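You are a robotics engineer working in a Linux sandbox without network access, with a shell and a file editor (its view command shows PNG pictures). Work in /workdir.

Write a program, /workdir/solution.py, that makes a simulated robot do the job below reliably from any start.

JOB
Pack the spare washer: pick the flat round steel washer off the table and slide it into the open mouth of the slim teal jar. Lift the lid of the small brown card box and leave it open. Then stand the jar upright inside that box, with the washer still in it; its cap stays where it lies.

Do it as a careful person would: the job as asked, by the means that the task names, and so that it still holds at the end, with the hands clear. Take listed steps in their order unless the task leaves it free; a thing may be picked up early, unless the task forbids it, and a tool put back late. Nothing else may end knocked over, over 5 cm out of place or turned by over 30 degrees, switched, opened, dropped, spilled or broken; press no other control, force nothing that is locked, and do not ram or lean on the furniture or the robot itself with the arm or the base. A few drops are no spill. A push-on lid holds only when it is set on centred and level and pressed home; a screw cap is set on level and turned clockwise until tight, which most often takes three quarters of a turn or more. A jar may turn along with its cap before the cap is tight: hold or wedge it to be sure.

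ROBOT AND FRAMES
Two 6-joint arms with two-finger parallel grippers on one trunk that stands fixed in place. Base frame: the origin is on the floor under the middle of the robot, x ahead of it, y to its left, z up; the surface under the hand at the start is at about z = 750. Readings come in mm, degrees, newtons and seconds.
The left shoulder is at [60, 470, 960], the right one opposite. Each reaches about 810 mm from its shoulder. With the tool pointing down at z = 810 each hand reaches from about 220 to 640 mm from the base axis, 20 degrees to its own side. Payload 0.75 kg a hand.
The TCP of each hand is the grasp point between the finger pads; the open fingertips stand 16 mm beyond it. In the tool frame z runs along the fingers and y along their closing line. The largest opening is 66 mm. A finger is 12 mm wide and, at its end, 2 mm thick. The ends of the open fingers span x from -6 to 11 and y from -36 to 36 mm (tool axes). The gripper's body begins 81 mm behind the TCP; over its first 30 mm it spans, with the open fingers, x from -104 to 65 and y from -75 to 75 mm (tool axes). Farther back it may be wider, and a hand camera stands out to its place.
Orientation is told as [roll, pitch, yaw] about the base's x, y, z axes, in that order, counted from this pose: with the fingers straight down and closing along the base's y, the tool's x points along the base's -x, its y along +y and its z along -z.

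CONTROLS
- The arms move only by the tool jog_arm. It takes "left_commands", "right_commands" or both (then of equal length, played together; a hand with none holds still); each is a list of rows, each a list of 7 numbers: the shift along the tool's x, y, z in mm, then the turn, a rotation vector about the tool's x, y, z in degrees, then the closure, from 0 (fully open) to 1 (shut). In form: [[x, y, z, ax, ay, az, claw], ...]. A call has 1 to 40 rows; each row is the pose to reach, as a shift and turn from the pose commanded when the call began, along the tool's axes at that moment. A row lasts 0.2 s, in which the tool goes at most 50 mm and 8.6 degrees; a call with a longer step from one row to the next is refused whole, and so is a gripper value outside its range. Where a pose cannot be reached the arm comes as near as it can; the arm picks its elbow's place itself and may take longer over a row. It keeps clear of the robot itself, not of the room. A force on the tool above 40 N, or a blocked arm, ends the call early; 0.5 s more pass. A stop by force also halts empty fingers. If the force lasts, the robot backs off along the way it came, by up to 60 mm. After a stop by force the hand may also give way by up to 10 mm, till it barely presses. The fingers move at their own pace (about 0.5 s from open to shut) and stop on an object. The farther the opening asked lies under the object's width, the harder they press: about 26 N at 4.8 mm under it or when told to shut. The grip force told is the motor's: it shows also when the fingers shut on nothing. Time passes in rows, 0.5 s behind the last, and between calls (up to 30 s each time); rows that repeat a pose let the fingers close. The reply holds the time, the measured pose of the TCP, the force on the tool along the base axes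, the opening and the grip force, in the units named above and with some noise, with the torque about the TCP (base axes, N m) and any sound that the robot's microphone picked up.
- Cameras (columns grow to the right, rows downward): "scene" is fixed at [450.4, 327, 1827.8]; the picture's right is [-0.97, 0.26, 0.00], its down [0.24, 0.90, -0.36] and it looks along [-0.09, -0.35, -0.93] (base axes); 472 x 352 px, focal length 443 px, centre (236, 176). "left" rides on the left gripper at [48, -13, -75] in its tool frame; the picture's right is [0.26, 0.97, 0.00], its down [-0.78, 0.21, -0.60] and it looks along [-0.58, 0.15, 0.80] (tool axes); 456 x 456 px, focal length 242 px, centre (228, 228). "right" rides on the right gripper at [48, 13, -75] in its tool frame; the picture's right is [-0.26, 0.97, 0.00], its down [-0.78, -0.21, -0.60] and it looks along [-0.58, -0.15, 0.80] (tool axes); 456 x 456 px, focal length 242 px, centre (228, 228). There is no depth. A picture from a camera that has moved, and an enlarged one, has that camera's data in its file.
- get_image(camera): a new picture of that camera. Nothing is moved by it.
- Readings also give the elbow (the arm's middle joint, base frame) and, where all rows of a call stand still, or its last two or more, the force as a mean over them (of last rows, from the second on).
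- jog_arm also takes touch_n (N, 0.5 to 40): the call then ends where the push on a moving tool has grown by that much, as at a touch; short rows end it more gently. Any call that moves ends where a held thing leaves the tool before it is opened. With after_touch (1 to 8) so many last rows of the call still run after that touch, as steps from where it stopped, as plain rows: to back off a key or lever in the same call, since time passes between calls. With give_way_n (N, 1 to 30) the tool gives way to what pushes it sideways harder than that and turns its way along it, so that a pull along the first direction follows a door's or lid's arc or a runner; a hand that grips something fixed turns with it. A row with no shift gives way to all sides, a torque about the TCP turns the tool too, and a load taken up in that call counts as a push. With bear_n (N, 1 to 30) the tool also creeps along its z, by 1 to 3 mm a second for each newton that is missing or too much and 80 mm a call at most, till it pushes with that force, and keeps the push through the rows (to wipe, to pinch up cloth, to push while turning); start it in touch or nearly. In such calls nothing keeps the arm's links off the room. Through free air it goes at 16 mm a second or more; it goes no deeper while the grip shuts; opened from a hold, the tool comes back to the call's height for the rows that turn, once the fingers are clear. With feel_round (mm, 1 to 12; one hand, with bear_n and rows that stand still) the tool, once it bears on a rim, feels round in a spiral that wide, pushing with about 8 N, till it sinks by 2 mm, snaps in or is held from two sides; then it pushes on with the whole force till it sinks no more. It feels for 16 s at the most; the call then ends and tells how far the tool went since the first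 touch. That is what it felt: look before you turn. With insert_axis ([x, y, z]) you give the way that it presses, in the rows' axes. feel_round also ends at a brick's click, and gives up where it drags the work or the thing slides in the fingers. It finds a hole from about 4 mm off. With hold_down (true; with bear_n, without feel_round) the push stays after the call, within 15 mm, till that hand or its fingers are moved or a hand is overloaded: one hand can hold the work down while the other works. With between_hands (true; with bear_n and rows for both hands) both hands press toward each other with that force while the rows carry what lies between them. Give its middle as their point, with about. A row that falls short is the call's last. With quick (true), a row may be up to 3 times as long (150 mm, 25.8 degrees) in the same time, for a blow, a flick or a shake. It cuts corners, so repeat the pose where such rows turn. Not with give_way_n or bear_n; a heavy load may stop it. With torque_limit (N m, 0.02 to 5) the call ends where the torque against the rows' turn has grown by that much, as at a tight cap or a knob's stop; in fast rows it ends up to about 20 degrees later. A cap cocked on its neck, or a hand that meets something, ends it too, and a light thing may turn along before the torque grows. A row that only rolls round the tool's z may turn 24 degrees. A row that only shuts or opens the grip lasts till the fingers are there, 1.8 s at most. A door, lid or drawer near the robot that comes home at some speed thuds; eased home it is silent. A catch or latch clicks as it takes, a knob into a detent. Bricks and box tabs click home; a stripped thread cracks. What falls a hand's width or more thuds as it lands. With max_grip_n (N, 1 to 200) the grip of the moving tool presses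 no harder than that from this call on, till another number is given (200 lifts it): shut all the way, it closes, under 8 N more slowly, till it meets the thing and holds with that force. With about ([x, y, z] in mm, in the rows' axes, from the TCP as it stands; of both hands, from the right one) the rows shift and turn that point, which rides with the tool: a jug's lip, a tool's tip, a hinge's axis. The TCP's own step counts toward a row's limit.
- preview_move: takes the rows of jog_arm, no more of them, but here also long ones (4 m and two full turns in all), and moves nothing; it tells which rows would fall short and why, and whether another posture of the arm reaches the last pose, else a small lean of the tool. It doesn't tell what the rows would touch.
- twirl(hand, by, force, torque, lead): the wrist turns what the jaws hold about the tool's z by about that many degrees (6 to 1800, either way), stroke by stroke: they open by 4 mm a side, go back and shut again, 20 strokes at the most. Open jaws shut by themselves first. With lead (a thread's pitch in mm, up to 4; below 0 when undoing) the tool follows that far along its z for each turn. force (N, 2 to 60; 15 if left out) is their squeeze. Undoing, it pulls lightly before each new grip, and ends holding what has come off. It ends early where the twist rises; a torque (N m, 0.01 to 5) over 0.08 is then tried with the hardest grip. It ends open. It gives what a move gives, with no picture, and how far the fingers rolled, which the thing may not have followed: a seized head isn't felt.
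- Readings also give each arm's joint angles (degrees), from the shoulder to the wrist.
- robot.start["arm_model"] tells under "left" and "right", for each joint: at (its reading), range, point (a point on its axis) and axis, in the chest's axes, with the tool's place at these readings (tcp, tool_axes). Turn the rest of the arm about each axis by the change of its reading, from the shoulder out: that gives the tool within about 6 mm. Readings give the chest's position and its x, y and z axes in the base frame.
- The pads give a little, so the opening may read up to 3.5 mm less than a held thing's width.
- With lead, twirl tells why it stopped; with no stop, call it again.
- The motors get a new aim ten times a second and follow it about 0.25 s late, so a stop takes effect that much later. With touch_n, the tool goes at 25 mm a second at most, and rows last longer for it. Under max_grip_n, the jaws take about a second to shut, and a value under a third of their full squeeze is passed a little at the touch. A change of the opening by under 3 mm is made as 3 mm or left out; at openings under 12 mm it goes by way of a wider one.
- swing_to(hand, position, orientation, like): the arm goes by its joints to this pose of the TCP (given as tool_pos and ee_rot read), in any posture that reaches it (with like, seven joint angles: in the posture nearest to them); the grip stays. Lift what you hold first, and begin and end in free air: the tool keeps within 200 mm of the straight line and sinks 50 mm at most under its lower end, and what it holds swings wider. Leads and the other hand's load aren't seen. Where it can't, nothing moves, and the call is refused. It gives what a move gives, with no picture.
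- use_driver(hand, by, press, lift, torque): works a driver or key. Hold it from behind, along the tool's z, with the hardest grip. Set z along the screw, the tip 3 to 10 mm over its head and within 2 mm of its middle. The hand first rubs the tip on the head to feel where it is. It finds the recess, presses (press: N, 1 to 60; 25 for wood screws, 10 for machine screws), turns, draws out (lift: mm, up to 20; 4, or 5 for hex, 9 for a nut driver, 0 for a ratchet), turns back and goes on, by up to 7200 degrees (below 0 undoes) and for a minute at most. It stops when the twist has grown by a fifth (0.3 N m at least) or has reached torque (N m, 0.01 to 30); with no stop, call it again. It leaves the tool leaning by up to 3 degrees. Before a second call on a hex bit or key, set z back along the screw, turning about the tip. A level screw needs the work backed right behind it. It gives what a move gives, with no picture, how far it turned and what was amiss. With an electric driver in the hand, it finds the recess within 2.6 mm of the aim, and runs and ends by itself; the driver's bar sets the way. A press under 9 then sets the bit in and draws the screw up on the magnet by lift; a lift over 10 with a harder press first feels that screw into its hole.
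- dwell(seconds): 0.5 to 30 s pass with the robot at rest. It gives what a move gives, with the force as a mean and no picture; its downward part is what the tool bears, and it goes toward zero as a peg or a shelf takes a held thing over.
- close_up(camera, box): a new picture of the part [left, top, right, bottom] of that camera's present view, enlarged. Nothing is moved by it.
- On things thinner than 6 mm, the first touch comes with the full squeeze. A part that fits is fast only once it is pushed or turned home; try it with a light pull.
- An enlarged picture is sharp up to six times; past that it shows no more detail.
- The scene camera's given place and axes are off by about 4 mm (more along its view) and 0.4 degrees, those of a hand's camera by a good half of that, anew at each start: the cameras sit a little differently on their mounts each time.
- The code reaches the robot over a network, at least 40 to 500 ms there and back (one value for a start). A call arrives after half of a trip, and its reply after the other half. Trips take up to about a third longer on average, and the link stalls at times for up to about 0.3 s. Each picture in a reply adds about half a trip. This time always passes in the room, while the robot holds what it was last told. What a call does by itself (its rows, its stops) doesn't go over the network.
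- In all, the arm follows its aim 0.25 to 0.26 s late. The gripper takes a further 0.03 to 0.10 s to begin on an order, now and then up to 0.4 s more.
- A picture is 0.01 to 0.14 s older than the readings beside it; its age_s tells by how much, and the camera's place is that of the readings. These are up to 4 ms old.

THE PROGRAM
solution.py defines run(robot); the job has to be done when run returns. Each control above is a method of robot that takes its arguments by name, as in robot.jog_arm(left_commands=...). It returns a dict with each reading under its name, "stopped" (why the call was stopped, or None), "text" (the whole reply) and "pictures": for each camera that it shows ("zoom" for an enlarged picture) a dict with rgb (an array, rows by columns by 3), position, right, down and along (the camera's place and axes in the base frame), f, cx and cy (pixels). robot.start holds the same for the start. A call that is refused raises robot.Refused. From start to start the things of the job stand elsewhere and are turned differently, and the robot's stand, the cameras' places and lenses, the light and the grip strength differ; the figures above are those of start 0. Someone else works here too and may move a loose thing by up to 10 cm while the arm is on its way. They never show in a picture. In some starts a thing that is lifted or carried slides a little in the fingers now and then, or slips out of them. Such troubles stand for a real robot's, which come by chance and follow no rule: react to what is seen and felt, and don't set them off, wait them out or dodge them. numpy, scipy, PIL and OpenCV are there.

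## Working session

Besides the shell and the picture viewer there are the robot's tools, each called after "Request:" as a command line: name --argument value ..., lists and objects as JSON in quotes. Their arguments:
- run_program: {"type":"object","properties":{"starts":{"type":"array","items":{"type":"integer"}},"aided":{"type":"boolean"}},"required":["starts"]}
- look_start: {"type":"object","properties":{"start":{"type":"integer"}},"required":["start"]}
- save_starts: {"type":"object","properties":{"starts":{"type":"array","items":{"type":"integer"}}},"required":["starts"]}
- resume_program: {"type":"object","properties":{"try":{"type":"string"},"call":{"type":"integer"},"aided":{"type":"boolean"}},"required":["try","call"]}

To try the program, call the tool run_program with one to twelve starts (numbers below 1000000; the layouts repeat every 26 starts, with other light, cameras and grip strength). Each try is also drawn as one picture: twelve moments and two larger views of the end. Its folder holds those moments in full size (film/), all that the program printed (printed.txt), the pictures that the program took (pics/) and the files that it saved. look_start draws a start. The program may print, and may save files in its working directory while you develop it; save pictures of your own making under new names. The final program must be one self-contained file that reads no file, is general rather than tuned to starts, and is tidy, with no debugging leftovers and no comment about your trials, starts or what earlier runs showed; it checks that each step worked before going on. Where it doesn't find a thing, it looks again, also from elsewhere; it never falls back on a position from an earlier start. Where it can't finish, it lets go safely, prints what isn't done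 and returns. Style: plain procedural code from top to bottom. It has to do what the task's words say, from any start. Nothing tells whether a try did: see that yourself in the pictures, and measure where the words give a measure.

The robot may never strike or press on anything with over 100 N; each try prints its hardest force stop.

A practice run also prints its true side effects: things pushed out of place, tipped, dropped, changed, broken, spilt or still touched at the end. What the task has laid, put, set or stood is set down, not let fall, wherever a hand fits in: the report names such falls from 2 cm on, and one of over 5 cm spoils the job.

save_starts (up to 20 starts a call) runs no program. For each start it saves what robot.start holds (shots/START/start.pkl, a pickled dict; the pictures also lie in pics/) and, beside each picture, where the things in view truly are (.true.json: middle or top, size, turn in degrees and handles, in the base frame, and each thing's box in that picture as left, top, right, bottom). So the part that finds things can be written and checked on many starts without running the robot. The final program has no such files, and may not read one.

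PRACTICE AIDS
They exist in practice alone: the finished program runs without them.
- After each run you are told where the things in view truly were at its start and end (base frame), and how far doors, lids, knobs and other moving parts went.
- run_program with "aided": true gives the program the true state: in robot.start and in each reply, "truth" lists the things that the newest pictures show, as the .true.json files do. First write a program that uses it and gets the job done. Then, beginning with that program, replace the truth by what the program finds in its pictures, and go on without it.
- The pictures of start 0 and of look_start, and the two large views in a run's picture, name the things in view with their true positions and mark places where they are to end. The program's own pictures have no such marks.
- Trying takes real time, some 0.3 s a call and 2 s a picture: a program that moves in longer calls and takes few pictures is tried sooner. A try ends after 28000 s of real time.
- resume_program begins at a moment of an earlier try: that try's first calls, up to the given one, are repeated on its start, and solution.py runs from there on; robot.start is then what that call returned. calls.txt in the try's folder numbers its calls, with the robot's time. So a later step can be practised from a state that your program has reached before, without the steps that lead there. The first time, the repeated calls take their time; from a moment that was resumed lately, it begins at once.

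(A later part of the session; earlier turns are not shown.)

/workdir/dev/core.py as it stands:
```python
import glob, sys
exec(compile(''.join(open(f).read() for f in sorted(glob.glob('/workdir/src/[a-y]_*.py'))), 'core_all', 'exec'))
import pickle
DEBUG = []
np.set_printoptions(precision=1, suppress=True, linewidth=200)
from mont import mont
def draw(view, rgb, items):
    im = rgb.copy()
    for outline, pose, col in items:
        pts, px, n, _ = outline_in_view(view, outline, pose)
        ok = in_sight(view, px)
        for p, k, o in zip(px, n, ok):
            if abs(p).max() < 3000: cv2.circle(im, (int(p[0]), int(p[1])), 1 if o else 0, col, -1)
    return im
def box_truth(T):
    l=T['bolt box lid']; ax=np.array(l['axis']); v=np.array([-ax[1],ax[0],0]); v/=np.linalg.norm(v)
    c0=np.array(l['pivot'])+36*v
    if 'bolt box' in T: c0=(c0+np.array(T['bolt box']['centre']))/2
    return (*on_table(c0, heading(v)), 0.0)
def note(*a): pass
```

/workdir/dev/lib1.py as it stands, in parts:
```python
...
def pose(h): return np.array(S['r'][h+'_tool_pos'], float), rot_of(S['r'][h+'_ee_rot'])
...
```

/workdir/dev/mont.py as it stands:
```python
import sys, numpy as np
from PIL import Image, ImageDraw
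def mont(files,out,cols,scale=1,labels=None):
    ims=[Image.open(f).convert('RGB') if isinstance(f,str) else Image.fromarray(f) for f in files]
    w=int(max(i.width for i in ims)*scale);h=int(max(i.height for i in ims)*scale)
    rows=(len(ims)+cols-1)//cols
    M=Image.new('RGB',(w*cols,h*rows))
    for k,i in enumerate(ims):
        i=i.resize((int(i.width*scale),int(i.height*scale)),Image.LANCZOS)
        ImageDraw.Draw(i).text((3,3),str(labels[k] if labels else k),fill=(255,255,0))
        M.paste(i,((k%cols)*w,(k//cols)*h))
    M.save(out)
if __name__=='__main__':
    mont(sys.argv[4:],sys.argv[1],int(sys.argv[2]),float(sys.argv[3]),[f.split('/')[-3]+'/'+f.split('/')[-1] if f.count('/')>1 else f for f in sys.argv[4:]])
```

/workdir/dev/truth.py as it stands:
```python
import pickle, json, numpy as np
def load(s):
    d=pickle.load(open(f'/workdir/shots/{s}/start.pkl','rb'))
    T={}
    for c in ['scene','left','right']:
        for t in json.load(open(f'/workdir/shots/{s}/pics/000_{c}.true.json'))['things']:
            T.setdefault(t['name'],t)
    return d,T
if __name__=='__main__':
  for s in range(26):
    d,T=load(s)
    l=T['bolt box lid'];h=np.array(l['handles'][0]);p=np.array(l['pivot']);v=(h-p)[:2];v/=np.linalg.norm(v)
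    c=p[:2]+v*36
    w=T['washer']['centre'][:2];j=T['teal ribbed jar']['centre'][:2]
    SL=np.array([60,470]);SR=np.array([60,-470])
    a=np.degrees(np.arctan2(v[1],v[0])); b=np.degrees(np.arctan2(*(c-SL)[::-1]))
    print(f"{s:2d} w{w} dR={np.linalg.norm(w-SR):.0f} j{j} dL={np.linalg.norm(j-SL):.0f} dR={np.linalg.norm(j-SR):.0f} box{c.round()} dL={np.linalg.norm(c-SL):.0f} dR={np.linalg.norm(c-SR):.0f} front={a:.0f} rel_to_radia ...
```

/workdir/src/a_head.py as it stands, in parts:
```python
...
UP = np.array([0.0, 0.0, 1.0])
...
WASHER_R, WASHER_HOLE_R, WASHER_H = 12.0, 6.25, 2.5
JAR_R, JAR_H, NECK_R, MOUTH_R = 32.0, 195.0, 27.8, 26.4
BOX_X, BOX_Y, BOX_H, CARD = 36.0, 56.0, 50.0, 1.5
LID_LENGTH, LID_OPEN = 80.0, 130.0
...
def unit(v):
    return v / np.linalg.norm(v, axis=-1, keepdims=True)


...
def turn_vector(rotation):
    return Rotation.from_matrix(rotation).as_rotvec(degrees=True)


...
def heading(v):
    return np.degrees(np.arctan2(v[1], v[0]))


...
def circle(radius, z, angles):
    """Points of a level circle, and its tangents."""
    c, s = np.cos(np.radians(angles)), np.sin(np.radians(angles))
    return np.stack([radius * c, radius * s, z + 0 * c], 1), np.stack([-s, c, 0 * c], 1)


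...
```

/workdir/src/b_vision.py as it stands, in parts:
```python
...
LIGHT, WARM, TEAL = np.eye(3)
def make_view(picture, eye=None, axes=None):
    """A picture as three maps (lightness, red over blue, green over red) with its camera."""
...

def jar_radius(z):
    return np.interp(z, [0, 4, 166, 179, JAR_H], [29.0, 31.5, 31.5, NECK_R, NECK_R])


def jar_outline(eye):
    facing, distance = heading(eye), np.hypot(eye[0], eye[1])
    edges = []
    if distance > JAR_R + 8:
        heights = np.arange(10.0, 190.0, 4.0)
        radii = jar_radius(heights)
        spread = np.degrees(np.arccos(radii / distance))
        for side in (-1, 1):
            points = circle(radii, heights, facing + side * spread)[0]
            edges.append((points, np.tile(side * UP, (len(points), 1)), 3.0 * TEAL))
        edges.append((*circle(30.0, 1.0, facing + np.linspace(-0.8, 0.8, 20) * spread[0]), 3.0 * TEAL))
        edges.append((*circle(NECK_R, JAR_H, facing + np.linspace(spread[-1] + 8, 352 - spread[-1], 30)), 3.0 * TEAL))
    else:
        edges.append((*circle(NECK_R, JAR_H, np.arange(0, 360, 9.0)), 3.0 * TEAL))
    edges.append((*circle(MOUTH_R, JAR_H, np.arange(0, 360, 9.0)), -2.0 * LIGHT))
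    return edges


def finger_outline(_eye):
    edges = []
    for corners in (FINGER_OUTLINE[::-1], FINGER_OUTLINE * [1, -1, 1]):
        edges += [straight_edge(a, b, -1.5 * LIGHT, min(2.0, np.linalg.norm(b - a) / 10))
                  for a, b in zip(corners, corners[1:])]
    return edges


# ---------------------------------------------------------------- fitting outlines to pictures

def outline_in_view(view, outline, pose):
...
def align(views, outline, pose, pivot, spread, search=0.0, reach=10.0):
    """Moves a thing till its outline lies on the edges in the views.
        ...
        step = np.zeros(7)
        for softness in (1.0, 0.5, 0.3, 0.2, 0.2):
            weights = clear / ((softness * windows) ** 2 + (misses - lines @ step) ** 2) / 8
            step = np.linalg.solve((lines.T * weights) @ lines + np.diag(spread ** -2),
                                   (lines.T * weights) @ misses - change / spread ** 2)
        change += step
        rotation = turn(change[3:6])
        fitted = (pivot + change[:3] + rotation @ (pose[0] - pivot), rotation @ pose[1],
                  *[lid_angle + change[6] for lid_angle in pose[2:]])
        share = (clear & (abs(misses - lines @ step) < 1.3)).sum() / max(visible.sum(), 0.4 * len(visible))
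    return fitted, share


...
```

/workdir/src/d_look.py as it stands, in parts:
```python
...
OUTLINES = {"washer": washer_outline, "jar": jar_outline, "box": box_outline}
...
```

View /workdir/start0/pics/000_scene.png

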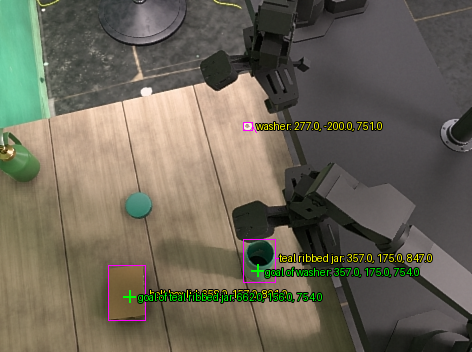

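```bash
cd /workdir/dev && python3 truth.py; cat x3.py; cat jarprof.py | head -60; ls ../runs/006_start23 ../runs/006_start23/pics | head -80
```

```text
 0 w[277.0, -200.0] dR=346 j[357.0, 175.0] dL=419 dR=710 box[662. 156.] dL=679 dR=868 front=173 rel_to_radial=-160 jar-box=306 w-j=383 []
 1 w[555.0, -142.0] dR=594 j[450.0, 74.0] dL=556 dR=669 box[655. 269.] dL=628 dR=949 front=-179 rel_to_radial=-160 jar-box=283 w-j=240 []
 2 w[400.0, -43.0] dR=546 j[377.0, 153.0] dL=448 dR=699 box[528. 314.] dL=493 dR=913 front=-69 rel_to_radial=-50 jar-box=221 w-j=197 []
 3 w[310.0, -155.0] dR=402 j[394.0, 164.0] dL=453 dR=717 box[568. 328.] dL=528 dR=946 front=-159 rel_to_radial=-144 jar-box=240 w-j=330 []
 4 w[431.0, -151.0] dR=489 j[338.0, -63.0] dL=601 dR=493 box[474. 165.] dL=514 dR=758 front=-54 rel_to_radial=-18 jar-box=265 w-j=128 []
 5 w[263.0, -149.0] dR=380 j[361.0, 114.0] dL=466 dR=657 box[481. 262.] dL=469 dR=845 front=-69 rel_to_radial=-43 jar-box=191 w-j=281 []
 6 w[316.0, -213.0] dR=363 j[380.0, 78.0] dL=506 dR=635 box[538. 251.] dL=526 dR=865 front=116 rel_to_radial=141 jar-box=235 w-j=298 []
 7 w[452.0, -290.0] dR=431 j[434.0, 119.0] dL=513 dR=698 box[597. 195.] dL=603 dR=855 front=91 rel_to_radial=119 jar-box=180 w-j=409 []
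 8 w[264.0, -332.0] dR=246 j[463.0, -74.0] dL=677 dR=565 box[454. 103.] dL=539 dR=695 front=-17 rel_to_radial=26 jar-box=177 w-j=326 []
 9 w[373.0, -139.0] dR=456 j[459.0, 135.0] dL=521 dR=725 box[595. 370.] dL=544 dR=996 front=112 rel_to_radial=122 jar-box=272 w-j=287 []
10 w[476.0, -170.0] dR=513 j[327.0, 74.0] dL=478 dR=606 box[569. 192.] dL=580 dR=835 front=144 rel_to_radial=173 jar-box=269 w-j=286 []
11 w[371.0, -264.0] dR=373 j[395.0, 193.0] dL=435 dR=743 box[500. 323.] dL=464 dR=907 front=13 rel_to_radial=31 jar-box=167 w-j=458 []
12 w[464.0, -126.0] dR=531 j[353.0, 2.0] dL=552 dR=556 box[666. 212.] dL=659 dR=912 front=62 rel_to_radial=85 jar-box=377 w-j=169 []
13 w[422.0, -133.0] dR=495 j[431.0, 158.0] dL=485 dR=729 box[605. 175.] dL=620 dR=844 front=115 rel_to_radial=143 jar-box=175 w-j=291 []
14 w[368.0, -142.0] dR=450 j[418.0, -55.0] dL=635 dR=548 box[452. 145.] dL=509 dR=730 front=-43 rel_to_radial=-4 jar-box=203 w-j=100 []
15 w[502.0, -281.0] dR=481 j[396.0, -4.0] dL=581 dR=575 box[488. 223.] dL=494 dR=815 front=-129 rel_to_radial=-99 jar-box=245 w-j=297 []
16 w[446.0, -258.0] dR=440 j[352.0, -74.0] dL=617 dR=492 box[517. 342.] dL=475 dR=932 front=-152 rel_to_radial=-136 jar-box=448 w-j=207 []
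17 w[384.0, -260.0] dR=386 j[511.0, -45.0] dL=685 dR=620 box[695. 265.] dL=667 dR=972 front=122 rel_to_radial=140 jar-box=361 w-j=250 []
18 w[366.0, -199.0] dR=409 j[531.0, -50.0] dL=702 dR=631 box[646. 230.] dL=633 dR=913 front=131 rel_to_radial=154 jar-box=303 w-j=222 []
19 w[315.0, -285.0] dR=315 j[265.0, 14.0] dL=500 dR=526 box[457. -10.] dL=623 dR=608 front=-179 rel_to_radial=-128 jar-box=193 w-j=303 []
20 w[602.0, -201.0] dR=605 j[462.0, 78.0] dL=561 dR=680 box[603. 111.] dL=651 dR=795 front=140 rel_to_radial=174 jar-box=145 w-j=312 []
21 w[366.0, -150.0] dR=443 j[271.0, 8.0] dL=508 dR=522 box[452.  27.] dL=591 dR=633 front=84 rel_to_radial=133 jar-box=182 w-j=184 []
22 w[423.0, -203.0] dR=451 j[258.0, -54.0] dL=560 dR=461 box[421.  26.] dL=572 dR=614 front=-179 rel_to_radial=-128 jar-box=182 w-j=222 []
23 w[519.0, -227.0] dR=519 j[450.0, 0.0] dL=611 dR=611 box[493. 196.] dL=513 dR=795 front=-129 rel_to_radial=-97 jar-box=201 w-j=237 []
24 w[575.0, -256.0] dR=558 j[387.0, 57.0] dL=527 dR=620 box[628. 257.] dL=607 dR=922 front=147 rel_to_radial=167 jar-box=313 w-j=365 []
25 w[497.0, -258.0] dR=486 j[454.0, 78.0] dL=556 dR=675 box[455. 239.] dL=457 dR=812 front=-167 rel_to_radial=-137 jar-box=161 w-j=339 []
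def jac(hand, q):
    p0, R0 = tool_at(hand, q); J = []
    for e in np.eye(6):
        p, R = tool_at(hand, q + 0.01 * e)
        J.append([*((p - p0) / 1000 / np.radians(0.01)), *(turn_vector(R @ R0.T) / 0.01)])
    return np.array(J)
def run(robot):
    state = new_state(robot)
    park(state, 'right')
    h = 'left'
    rec = []
    def go(aims, tag):
        run_rows(state, h, aims)
        q = read_joints(state, h); r = state['readings']
        rec.append((tag, len(aims), aims[-1].copy(), q, jac(h, q) @ [*r[h + '_contact_force'], *r[h + '_wrist_torque']], r['time_s']))
    for q0 in ([5, 42, 45, 0, 55, 0], [5, 5, 100, 0, 45, 0]):
        q0 = np.array(q0, float)
        travel(state, h, q0)
        a = state[h]['aim'].copy()
        go([a], 'rest')
        d = np.array([0.08, 0.3, 0.12, 0.06, 0.1, 0.1])
        for sign, n in ((-1, 16), (1, 16), (-1, 16), (1, 16)):
            for k in range(n):
                a = a + sign * d
                go([a], 'ramp')
        for sign, rows in ((-1, 2), (1, 2), (-1, 4), (1, 4), (-1, 12), (1, 12)):
            go([a + sign * 12 * d * (k + 1) / rows for k in range(rows)], 'jump')
            a = a + sign * 12 * d
            go([a], 'wait'); go([a] * 10, 'wait')
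    pickle.dump(rec, open('rec.pkl', 'wb'))
from ef import *

L=pickle.load(open('/workdir/runs/006_start23/log.pkl','rb'))
Z=[r['pictures']['zoom'] for t,r,k in L if t=='zoom']
j=np.array([450,0,750.])
def circ(r,z,n=90,a0=0,a1=360):
    a=np.radians(np.linspace(a0,a1,n,endpoint=False)); return j+np.stack([r*np.cos(a),r*np.sin(a),z+0*a],1)
def teal(c):
    a=np.log(gaussian_filter(c['rgb'].astype(float),(.8,.8,0))+8); return a[...,1]-a[...,0]
def samp(G,u): return map_coordinates(G,[u[...,1]-.5,u[...,0]-.5],order=1,mode='constant',cval=np.nan)
ims=[]
for a,b in((0,1),(2,3)):
    c,c2=Z[a],Z[b]
    # rim points picked along the bright ring
    G=gaussian_filter(c['rgb'][...,1].astype(float),.8); ridge=G-gaussian_filter(G,4)
    guess={0:((215,317),(113,35),-7),2:((214,320),(127,55),-7)}[a]
    t=np.radians(np.arange(0,360,4)); ca,sa=np.cos(np.radians(guess[2])),np.sin(np.radians(guess[2]))
    for it in range(3):
        e=np.stack([guess[1][0]*np.cos(t),guess[1][1]*np.sin(t)],1)@np.array([[ca,sa],[-sa,ca]])+guess[0]
        n=np.stack([np.cos(t)/guess[1][0],np.sin(t)/guess[1][1]],1)@np.array([[ca,sa],[-sa,ca]]); n/=np.linalg.norm(n,axis=1)[:,None]
        s=np.arange(-6,6.1,.25)/(it+1); T=teal(c); g=e[:,None]+n[:,None]*s[None,:,None]
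        pr=samp(ridge,g)*(samp(T,g)>.3); q=e+n*s[pr.argmax(1)][:,None]
        (cx,cy),(w,h),an=cv2.fitEllipse(q.astype(np.float32)); guess=((cx,cy),(h/2,w/2),an-90); ca,sa=np.cos(np.radians(guess[2])),np.sin(np.radians(guess[2]))
    piv=c['position']
    def back(cc,q,z):
        d=(q[:,0:1]-cc['cx'])/cc['f']*cc['right']+(q[:,1:2]-cc['cy'])/cc['f']*cc['down']+cc['along']; return cc['position']+d*((z-cc['position'][2])/d[:,2:3])
    for rr in(26.0,):
        def prof(x):
            out=[]
            for z in np.arange(0,196,2.):
                lr=[]
                for cc0 in(c,c2):
                    cc=moved(cc0,x,piv); e=cc['position']-j; az=np.arctan2(e[1],e[0]); side=np.array([-np.sin(az),np.cos(az),0]); D=np.hypot(*e[:2])
                    rs=np.arange(22,38,.1); v=[]
                    for sg in(-1,1):
                        P=j+[0,0,z]+sg*side*(rs*np.sqrt(1-(rs/D)**2))[:,None]+np.array([np.cos(az),np.sin(az),0])*(rs*rs/D)[:,None]
                        rgb=np.stack([samp(gaussian_filter(cc0['rgb'][...,k].astype(float),.8) if 0 else cc0['_s'][...,k],project(cc,P)) for k in range(3)],1)
                        la=np.log(rgb+8); tt=la[:,1]-la[:,0]
                        d=np.linalg.norm(la[4:]-la[:-4],axis=1)+2*np.maximum(tt[:-4]-tt[4:],0)
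                        v.append(np.nan if np.isnan(d).any() else rs[2+d.argmax()])
                    lr.append(v)
                out.append(np.nanmean(lr,0) if not np.isnan(lr).all() else [np.nan]*2)
            return np.array(out)
        for cc in(c,c2): cc['_s']=gaussian_filter(cc['rgb'].astype(float),(.8,.8,0))
        f=lambda x:np.r_[np.linalg.norm(back(moved(c,x,piv),q,945)[:,:2]-j[:2],axis=1)-rr,x[:3]/300,x[3:]/30]
        x=least_squares(f,np.zeros(6),loss='cauchy',f_scale=.3).x; print(np.round(x,1),np.median(abs(f(x))))
        p=prof(x); print(np.round(np.nanmean(p,1),1).tolist()); print(np.round(p[::8,0]-p[::8,1],1).tolist())
        for cc in(c,c2):
            im=cc['rgb'].copy()
            for r,z in((rr,195),(32,0),(28,0),(32,4)):
                for u in project(moved(cc,x,piv),circ(r,z)): cv2.circle(im,(int(u[0]),int(u[1])),1,(255,0,0) if r!=28 else (0,0,255),-1)
            ims.append(im)
mont(ims[:2],'/workdir/dev/m1.png',4)
../runs/006_start23:
calls.txt
film
film.png
log.pkl
pics
printed.txt
solution.py

../runs/006_start23/pics:
000_left.json
000_left.png
000_right.json
000_right.png
000_scene.json
000_scene.png
055_right.json
055_right.png
056_zoom.json
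056_zoom.png
057_zoom.json
057_zoom.png
059_right.json
059_right.png
060_zoom.json
060_zoom.png
061_zoom.json
061_zoom.png
063_right.json
063_right.png
064_zoom.json
064_zoom.png
065_zoom.json
065_zoom.png
069_right.json
069_right.png
071_right.json
071_right.png
074_right.json
074_right.png
076_right.json
076_right.png
```

```bash
cd /workdir && python3 dev/mont.py dev/m1.png 3 1 runs/006_start23/pics/0{56,57,60,61,64,65}_zoom.png && ls runs/012_start10 && cat runs/012_start10/printed.txt | head -60; cat shots/0/pics/000_scene.true.json | head -120
```

```text
calls.txt
film
film.png
fit_00.jpg
fit_01.jpg
fit_02.jpg
fit_03.jpg
fit_04.jpg
fit_05.jpg
fit_06.jpg
fit_07.jpg
fit_08.jpg
fit_09.jpg
fit_10.jpg
fit_11.jpg
fit_12.jpg
fit_13.jpg
fit_14.jpg
fit_15.jpg
fit_16.jpg
fit_17.jpg
fit_18.jpg
fit_19.jpg
fit_20.jpg
fit_21.jpg
fit_22.jpg
fit_23.jpg
fit_24.jpg
fit_25.jpg
fit_26.jpg
fit_27.jpg
fit_28.jpg
fit_29.jpg
fit_30.jpg
fit_31.jpg
fit_32.jpg
fit_33.jpg
log.pkl
pics
printed.txt
solution.py
 0 c10 search scene jar 0.64 [9.3 5.3 0.1] [ 0.8 -0.3 -0.3]
 1 c12 search scene box 0.84 [ 1.  15.1  0.6] [0.4 0.5 4.9] 0.0
 2 c14 search scene washer 0.99 [-0.3 -0.   0.1] [-0. -0. -0.]
reach right 0 0 0 1.0
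 3 c16 fix right washer 0.96 [  4.1 -11.8  -0.8] [-1.2 -0.4  0. ]
 4 c18 fix right washer 0.96 [1.  1.3 1.3] [-0.6  0.3 -0. ]
 5 c23 fix right washer 0.05 [ 4.3 -0.9  2.4] [-0.  -0.2  0. ]
Trouble: the washer is not where it was seen
 6 c32 search scene jar 0.61 [13.4  1.3  0.1] [ 0.8 -0.3  0.1]
 7 c34 search scene washer 1.0 [0.3 0.1 0. ] [-0. -0.  0.]
reach right 0 0 0 1.0
 8 c36 fix right washer 1.0 [ 0.3 -2.  -1.6] [-0.7 -0.2  0. ]
 9 c38 fix right washer 0.95 [ 1.4 -0.5  0.5] [ 0.2 -0.2  0. ]
10 c41 fix right washer 0.95 [ 0.5 -0.2  0.6] [0.6 0.5 0. ]
11 c43 fix right washer 0.97 [ 0.2  0.  -0.3] [0.3 0.1 0. ]
washer miss [-0.5 -0.1  0.6]
reach right 0 20 0 1.0
12 c47 fix right jar 0.92 [-0.6 -4.4 -0.3] [-0.5  0.2 -0. ]
13 c50 fix right jar 0.83 [0.  1.2 1.7] [ 0.2 -0.1  0. ]
14 c53 fix right jar 0.81 [-0.4 -1.4 -3.3] [-0.3  0.1 -0. ]
15 c56 fix right jar 0.85 [ 0.3 -0.   0.3] [ 0.1 -0.1 -0. ]
  call 58 heard: thud
16 c62 fix right jar 0.88 [-2.5  1.4  0.2] [ 0.   0.3 -0. ]
17 c64 fix right jar 0.86 [-0.2  0.5 -0.2] [0.  0.1 0. ]
18 c65 inside jar 0 [0. 0. 0.] [0. 0. 0.]
19 c73 search scene jar 0.64 [9.6 5.2 0.4] [ 0.7 -0.4 -0.1]
20 c75 search scene box 0.84 [ 1.1 15.1  0.6] [  0.3   0.5 -15.1] 0.0
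21 c77 front box 0.56 [ 1.2 -5.2 -1.6] [ 1.9  0.6 -3.3] -0.0
22 c77 front box 0.88 [ 1.1 -5.8 -2. ] [ 1.9  0.6 -3.3] 0.0
label 0.20853395760059357 0.7080332040786743
hook (np.float64(11.871455371848185), 'left', [0, 36, 0, 1]) 1.0
23 c79 fix left box 0.78 [ 0.8 -0.5  0.4] [ 0.4 -0.6 -0.2] -0.7
24 c81 fix left box 0.98 [-1.9  0.4  0.1] [-0.4  0.8  0.1] -0.7
25 c83 fix left box 0.58 [ 1.6 -1.4 -1.3] [ 0.8 -1.7  0.4] -0.7
Trouble: the box is not where it was seen
26 c91 search scene jar 0.64 [8.4 4.8 0.1] [ 0.6 -0.1  0. ]
27 c93 search scene box 0.86 [ 0.9 15.2  0.4] [  0.1   0.2 -15.3] 6.7
Trouble: no hand can reach under the lid
28 c99 search scene jar 0.63 [9.1 5.2 0.2] [ 0.7 -0.3  0. ]
29 c101 search scene box 0.87 [ 0.8 15.2  0.4] [  0.2   0.3 -15.3] 6.4
Trouble: no hand can reach under the lid
30 c107 search scene jar 0.64 [9.2 5.2 0.2] [ 0.7 -0.3  0.1]
31 c109 search scene box 0.86 [ 1.  15.1  0.6] [0.4 0.5 4.8] 0.5
Trouble: no hand can reach under the lid
32 c115 search scene jar 0.64 [9.4 5.2 0.3] [ 0.7 -0.3 -0.1]
33 c117 search scene box 0.86 [ 0.9 15.2  0.4] [  0.2   0.3 -15.2] -4.4
Trouble: no hand can reach under the lid
{"time_s": 0.0, "things": [{"name": "washer", "centre": [277.0, -200.0, 751.0], "size": [24.0, 24.0, 3.0], "yaw": -108.0, "tilt": 0, "foot_top_z": [750.0, 753.0], "box": [243, 122, 252, 130]}, {"name": "teal jar", "top": [357.0, 175.0, 754.0], "size": [44.0, 44.0], "yaw": 87.0}, {"name": "bolt box lid", "centre": [658.0, 157.0, 801.0], "handles": [[621.0, 161.0, 801.0]], "moves": "turns", "axis": [0.13, 0.99, 0.0], "pivot": [698.0, 151.0, 800.0], "now": -0.0, "shut_open": [0.0, 130.0], "box": [108, 265, 145, 320]}, {"name": "teal ribbed jar", "centre": [357.0, 175.0, 847.0], "size": [64.0, 64.0, 195.0], "yaw": 87.0, "tilt": 0, "foot_top_z": [750.0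, 945.0], "box": [243, 239, 275, 282]}, {"name": "spares box", "top": [662.0, 156.0, 754.0], "size": [106.0, 66.0], "yaw": -98.0}]}
```

View /workdir/dev/m1.png

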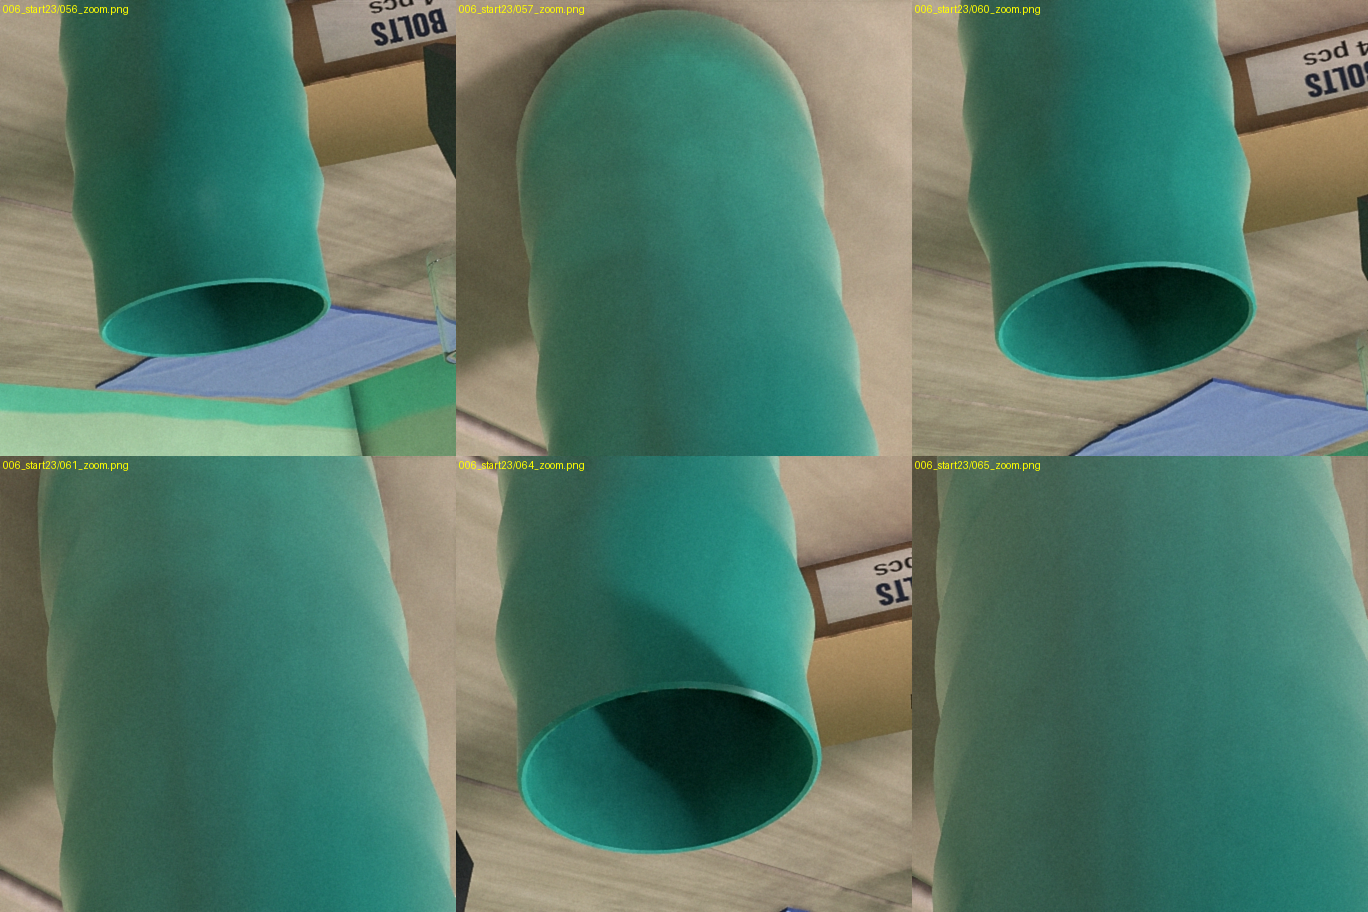

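```bash
cd /workdir/dev && python3 jarprof.py 2>&1 | tail; python3 mont.py m2.png 5 0.7 ../runs/012_start10/fit_{00,12,13,14,15,16,17,18,19,22,23,24,25,27,01}.jpg
```

```text
/workdir/dev/jarprof.py:42: RuntimeWarning: Mean of empty slice
  out.append(np.nanmean(lr,0) if not np.isnan(lr).all() else [np.nan]*2)
/workdir/dev/jarprof.py:47: RuntimeWarning: Mean of empty slice
  p=prof(x); print(np.round(np.nanmean(p,1),1).tolist()); print(np.round(p[::8,0]-p[::8,1],1).tolist())
[-0.4 12.2 -3.6 -1.1 -1.9  0.3] 0.17020365582031083
[29.8, 30.1, 30.4, 30.5, 30.7, 30.8, 30.2, 30.8, 30.8, 30.5, 30.9, 30.9, 30.8, 30.7, 30.7, 30.7, 30.4, 29.6, 29.7, 29.6, 29.8, 30.1, 30.4, 30.5, 30.8, 30.7, 30.7, 30.5, 30.3, 29.5, 29.3, 29.5, 29.8, 30.1, 30.3, 30.5, 30.7, 30.6, 30.5, 30.3, 29.3, 29.0, 29.3, nan, nan, nan, nan, nan, nan, nan, nan, 28.8, 29.2, 29.6, 29.8, 30.1, 30.3, 30.6, 30.8, 30.7, 30.7, 30.4, 30.1, 29.8, 29.3, 29.2, 29.5, 29.8, 30.0, 30.3, 30.3, 30.4, 30.6, 30.0, 29.7, 29.8, 29.2, 29.2, 29.4, 29.7, 30.1, 30.3, 30.5, 30.4, 29.9, 29.1, 28.4, 27.7, 26.8, 26.6, 26.6, 26.7, 26.6, 26.6, 26.7, 26.7, 25.1, 25.8]
[-2.3, -2.4, -2.2, -1.9, -1.7, -0.3, nan, nan, -0.1, -1.0, -0.5, -0.8, -3.5]
[-1.6 10.2 -4.6 -0.8 -1.9  0.2] 0.13360350153132572
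[nan, nan, nan, nan, nan, nan, nan, nan, 30.3, 30.3, 30.3, 30.3, 30.8, 30.9, 30.8, 30.7, 30.6, 30.4, 30.2, 30.0, 30.2, 30.4, 30.6, 30.7, 30.8, 30.8, 30.7, 30.7, 30.5, 29.8, 30.5, 30.3, 30.6, 30.8, 31.0, 31.1, 31.2, 31.2, 31.1, 29.1, 30.7, 29.6, 29.9, 30.1, 30.4, 30.7, 30.9, 31.0, 31.1, 31.0, 31.0, nan, nan, nan, nan, 30.1, 30.4, 30.7, 30.9, 30.9, 30.9, 30.8, 30.4, 29.4, 29.4, 29.5, 29.7, 29.9, 30.2, 30.5, 30.7, 30.7, 30.6, 30.4, 30.0, 29.4, 29.4, 29.5, 29.6, 29.9, 30.2, 30.5, 30.6, 30.8, 30.5, 29.8, 29.2, 28.5, 27.3, 27.0, 26.8, 26.9, 26.9, 26.7, 26.7, 23.4, 24.6, 26.0]
[nan, nan, -1.1, -0.9, nan, nan, nan, nan, 0.2, -0.2, -0.5, 0.4, -0.5]
```

View /workdir/dev/m2.png

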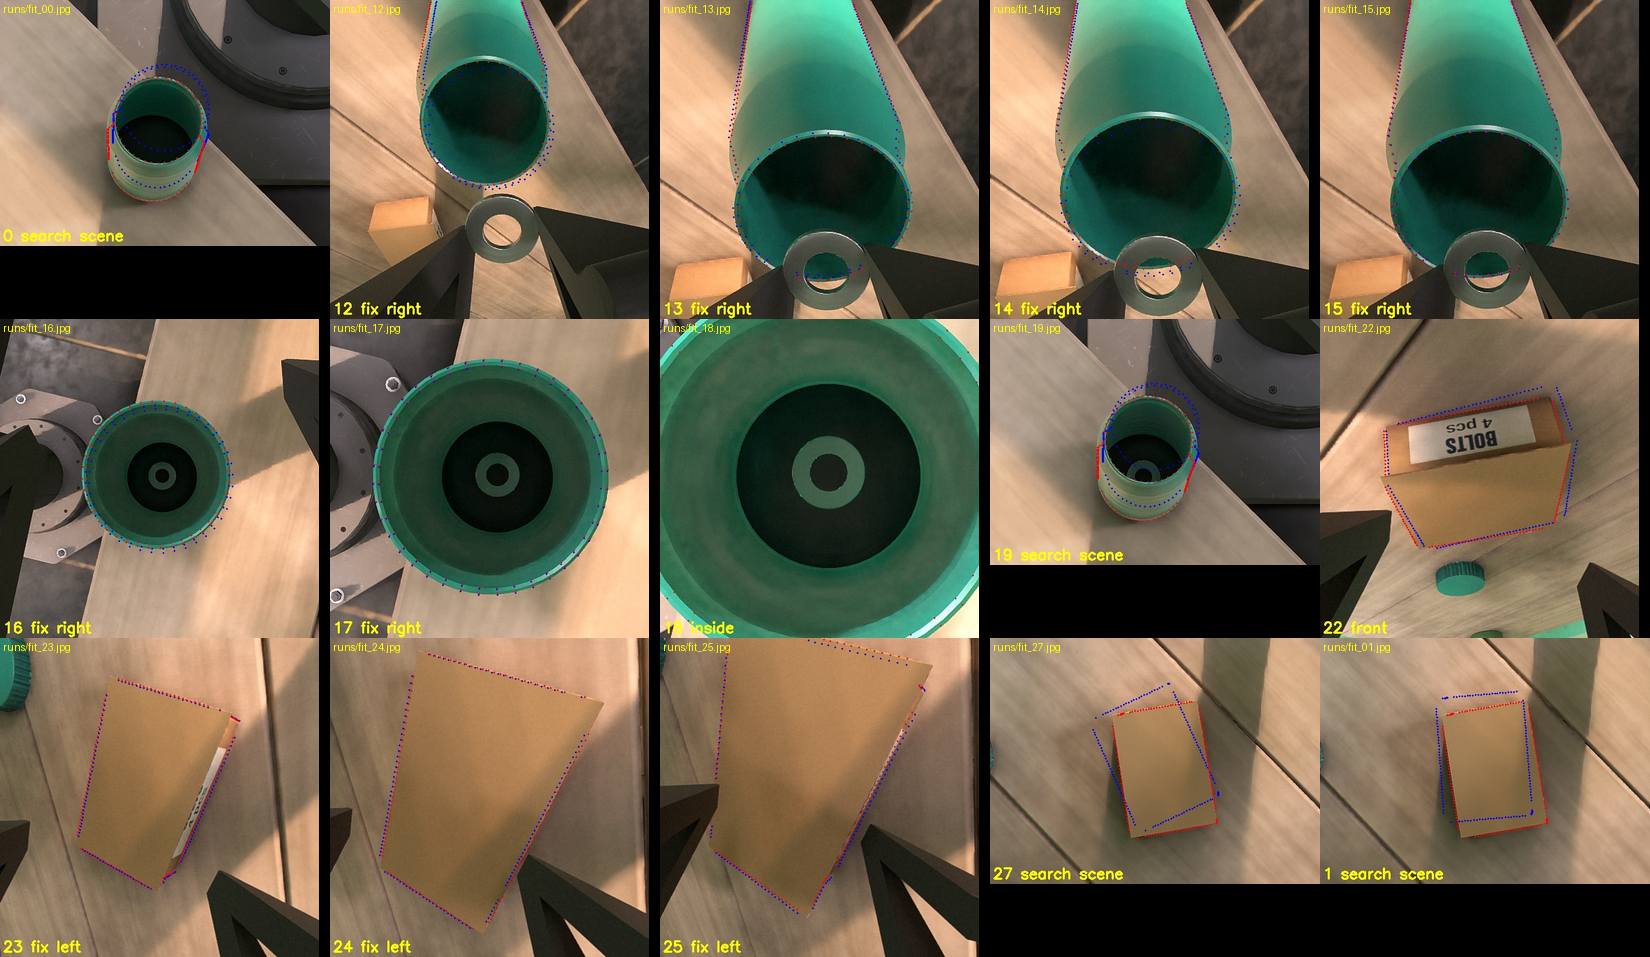

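```bash
cd /workdir && python3 - <<'EOF'
import re
p='src/b_vision.py'; s=open(p).read()
a=s.index('def jar_radius'); b=s.index('def finger_outline')
s=s[:a]+'''def jar_radius(z):
    grooves = RIB_DEPTH / 2 * (1 - np.cos(2 * np.pi * (np.clip(z, SHOULDER_H - 6 * RIB_PITCH, SHOULDER_H) - SHOULDER_H) / RIB_PITCH))
    return np.interp(z, [0, 8, SHOULDER_H, NECK_H], [FOOT_R, JAR_R, JAR_R, NECK_R]) - grooves


def jar_outline(eye):
    """Where the lines of sight graze the jar without passing through it, and its mouth."""
    heights = np.arange(0.5, JAR_H, 0.5)
    radii = jar_radius(heights)
    slopes = np.gradient(radii, heights)
    cosines = (radii + slopes * (eye[2] - heights)) / max(np.hypot(eye[0], eye[1]), 1.0)
    grazed, found = abs(cosines) < 1, []
    for side in (-1, 1):
        points, along = circle(radii[grazed], heights[grazed], heading(eye) + side * np.degrees(np.arccos(cosines[grazed])))
        found.append((points, unit(np.cross(np.column_stack([along[:, 1], -along[:, 0], -slopes[grazed]]), points - eye))))
    for z in (0.0, SHOULDER_H, JAR_H):
        points, along = circle(jar_radius(z), z, np.arange(0, 360, 6.0))
        if abs(eye[2] - z) > 0.1 * np.linalg.norm(eye[:2]):
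            found.append((points, np.sign(eye[2] - z) * along))
    points, tangents = (np.concatenate(part) for part in zip(*found))
    rays = points[:, None] + unit(points - eye)[:, None] * np.sinh(np.linspace(-4, 4, 60))[:, None] * 7
    through = (np.hypot(rays[..., 0], rays[..., 1]) < jar_radius(rays[..., 2]) - 0.12) & (abs(rays[..., 2] - JAR_H / 2) < JAR_H / 2)
    clear = np.flatnonzero(~through.any(1))
    across = unit(points[clear] - eye) * np.linalg.norm(eye - JAR_H / 2 * UP)
    clear = clear[np.unique(np.round(across / 4), axis=0, return_index=True)[1]]
    edges = [(points[clear], tangents[clear], 3.0 * TEAL)]
    if eye[2] > JAR_H + 0.1 * np.linalg.norm(eye[:2]):
        edges.append((*circle(MOUTH_R, JAR_H, np.arange(0, 360, 7.5)), -2.0 * LIGHT))
    return edges


'''+s[b:]
s=s.replace("*[lid_angle + change[6] for lid_angle in pose[2:]])","*[round(lid_angle + change[6], 1) for lid_angle in pose[2:]])")
open(p,'w').write(s)
p='src/a_head.py'; s=open(p).read()
s=s.replace("JAR_R, JAR_H, NECK_R, MOUTH_R = 32.0, 195.0, 27.8, 26.4\n","JAR_R, JAR_H, FOOT_R, NECK_R, MOUTH_R = 32.0, 195.0, 31.0, 27.8, 26.4\nSHOULDER_H, NECK_H, RIB_PITCH, RIB_DEPTH, JAR_FLOOR = 166.0, 178.0, 23.3, 1.6, 4.0\n")
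open(p,'w').write(s)
EOF
cat > dev/refit.py <<'EOF'
from core import *
import time
def fits(run):
    d=pickle.load(open(f'/workdir/runs/{run}/log.pkl','rb'))
    out=[]
    for n,(view,thing,before,after,tag,call) in enumerate(d['fits']):
        v=dict(view); v['maps']=make_view({'rgb':v['rgb'],'f':1,'cx':0,'cy':0},np.zeros(3),np.eye(3))['maps']
        out.append((n,v,thing,before,after,tag,call))
    return out
if __name__=='__main__':
    ims=[]
    for run in sys.argv[2:]:
        for n,v,thing,before,after,tag,call in fits(run):
            if thing!=sys.argv[1] or tag=='inside': continue
            t=time.time()
            if 'scene' in tag: pose,share=align([v],OUTLINES[thing],before,before[0],[20,20,1.2,.4,.4,12],search=10,reach=8)
            else: pose,share=align([v],OUTLINES[thing],before,v['eye'],[8,8,8,2,2,2*(thing=='box')],search=20,reach=8)
            print(run,n,tag,round(share,2),pose[0]-after[0],turn_vector(pose[1]@after[1].T),round(time.time()-t,2))
            ims.append(draw(v,v['rgb'],[(OUTLINES[thing],pose,(255,0,0))]))
    mont(ims[:15],'/workdir/dev/m1.png',5)
EOF
cat dev/mont.py; cd dev; python3 refit.py jar 012_start10 012_start6 011_start6
```

```text
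import sys, numpy as np
from PIL import Image, ImageDraw
def mont(files,out,cols,scale=1,labels=None):
    ims=[Image.open(f).convert('RGB') if isinstance(f,str) else Image.fromarray(f) for f in files]
    w=int(max(i.width for i in ims)*scale);h=int(max(i.height for i in ims)*scale)
    rows=(len(ims)+cols-1)//cols
    M=Image.new('RGB',(w*cols,h*rows))
    for k,i in enumerate(ims):
        i=i.resize((int(i.width*scale),int(i.height*scale)),Image.LANCZOS)
        ImageDraw.Draw(i).text((3,3),str(labels[k] if labels else k),fill=(255,255,0))
        M.paste(i,((k%cols)*w,(k//cols)*h))
    M.save(out)
if __name__=='__main__':
    mont(sys.argv[4:],sys.argv[1],int(sys.argv[2]),float(sys.argv[3]),[f.split('/')[-3]+'/'+f.split('/')[-1] if f.count('/')>1 else f for f in sys.argv[4:]])
012_start10 0 search scene 0.84 [-1.2 -1.5 -0.2] [-0.4  0.3  0.3] 0.02
012_start10 6 search scene 0.87 [-1.2 -1.6 -0.2] [-0.5  0.3 -0.4] 0.02
012_start10 12 fix right 0.93 [ 1.7  1.7 -0.5] [ 0.4 -0.5  0. ] 0.03
012_start10 13 fix right 0.78 [ 1.   1.3 -0.3] [ 0.3 -0.3 -0. ] 0.03
012_start10 14 fix right 0.79 [ 1.2  1.4 -0.3] [ 0.4 -0.3  0. ] 0.03
012_start10 15 fix right 0.81 [ 1.2  1.3 -0.4] [ 0.3 -0.3 -0. ] 0.03
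012_start10 16 fix right 0.86 [-0.   0.4 -0.1] [ 0.1  0.  -0. ] 0.02
012_start10 17 fix right 0.86 [-0.1  0.  -0. ] [0. 0. 0.] 0.02
012_start10 19 search scene 0.88 [-1.5 -1.5 -0.3] [-0.4  0.4  0.1] 0.02
012_start10 26 search scene 0.88 [-0.3 -1.1 -0.1] [-0.3  0.1  0. ] 0.02
012_start10 28 search scene 0.84 [-0.9 -1.6 -0.1] [-0.5  0.2 -0.2] 0.02
012_start10 30 search scene 0.88 [-1.2 -1.6 -0.1] [-0.5  0.3 -0.1] 0.02
012_start10 32 search scene 0.89 [-1.  -1.7 -0.2] [-0.5  0.3  0.1] 0.02
012_start6 0 search scene 0.49 [-0.9  0.4 -0. ] [ 0.1  0.2 -0. ] 0.02
012_start6 7 search scene 0.48 [-0.9  0.4 -0. ] [ 0.   0.2 -0.1] 0.02
012_start6 13 fix right 0.92 [ 0.9  1.4 -0.4] [ 0.4 -0.2  0. ] 0.03
012_start6 14 fix right 0.75 [ 1.   1.3 -0.2] [ 0.3 -0.2 -0. ] 0.04
012_start6 15 fix right 0.74 [ 0.9  1.8 -0.3] [ 0.5 -0.2 -0. ] 0.04
012_start6 16 fix right 0.83 [ 0.9  1.4 -0.2] [ 0.4 -0.2  0. ] 0.04
011_start6 0 search scene 0.48 [-0.9  0.4 -0. ] [ 0.   0.2 -0. ] 0.02
```

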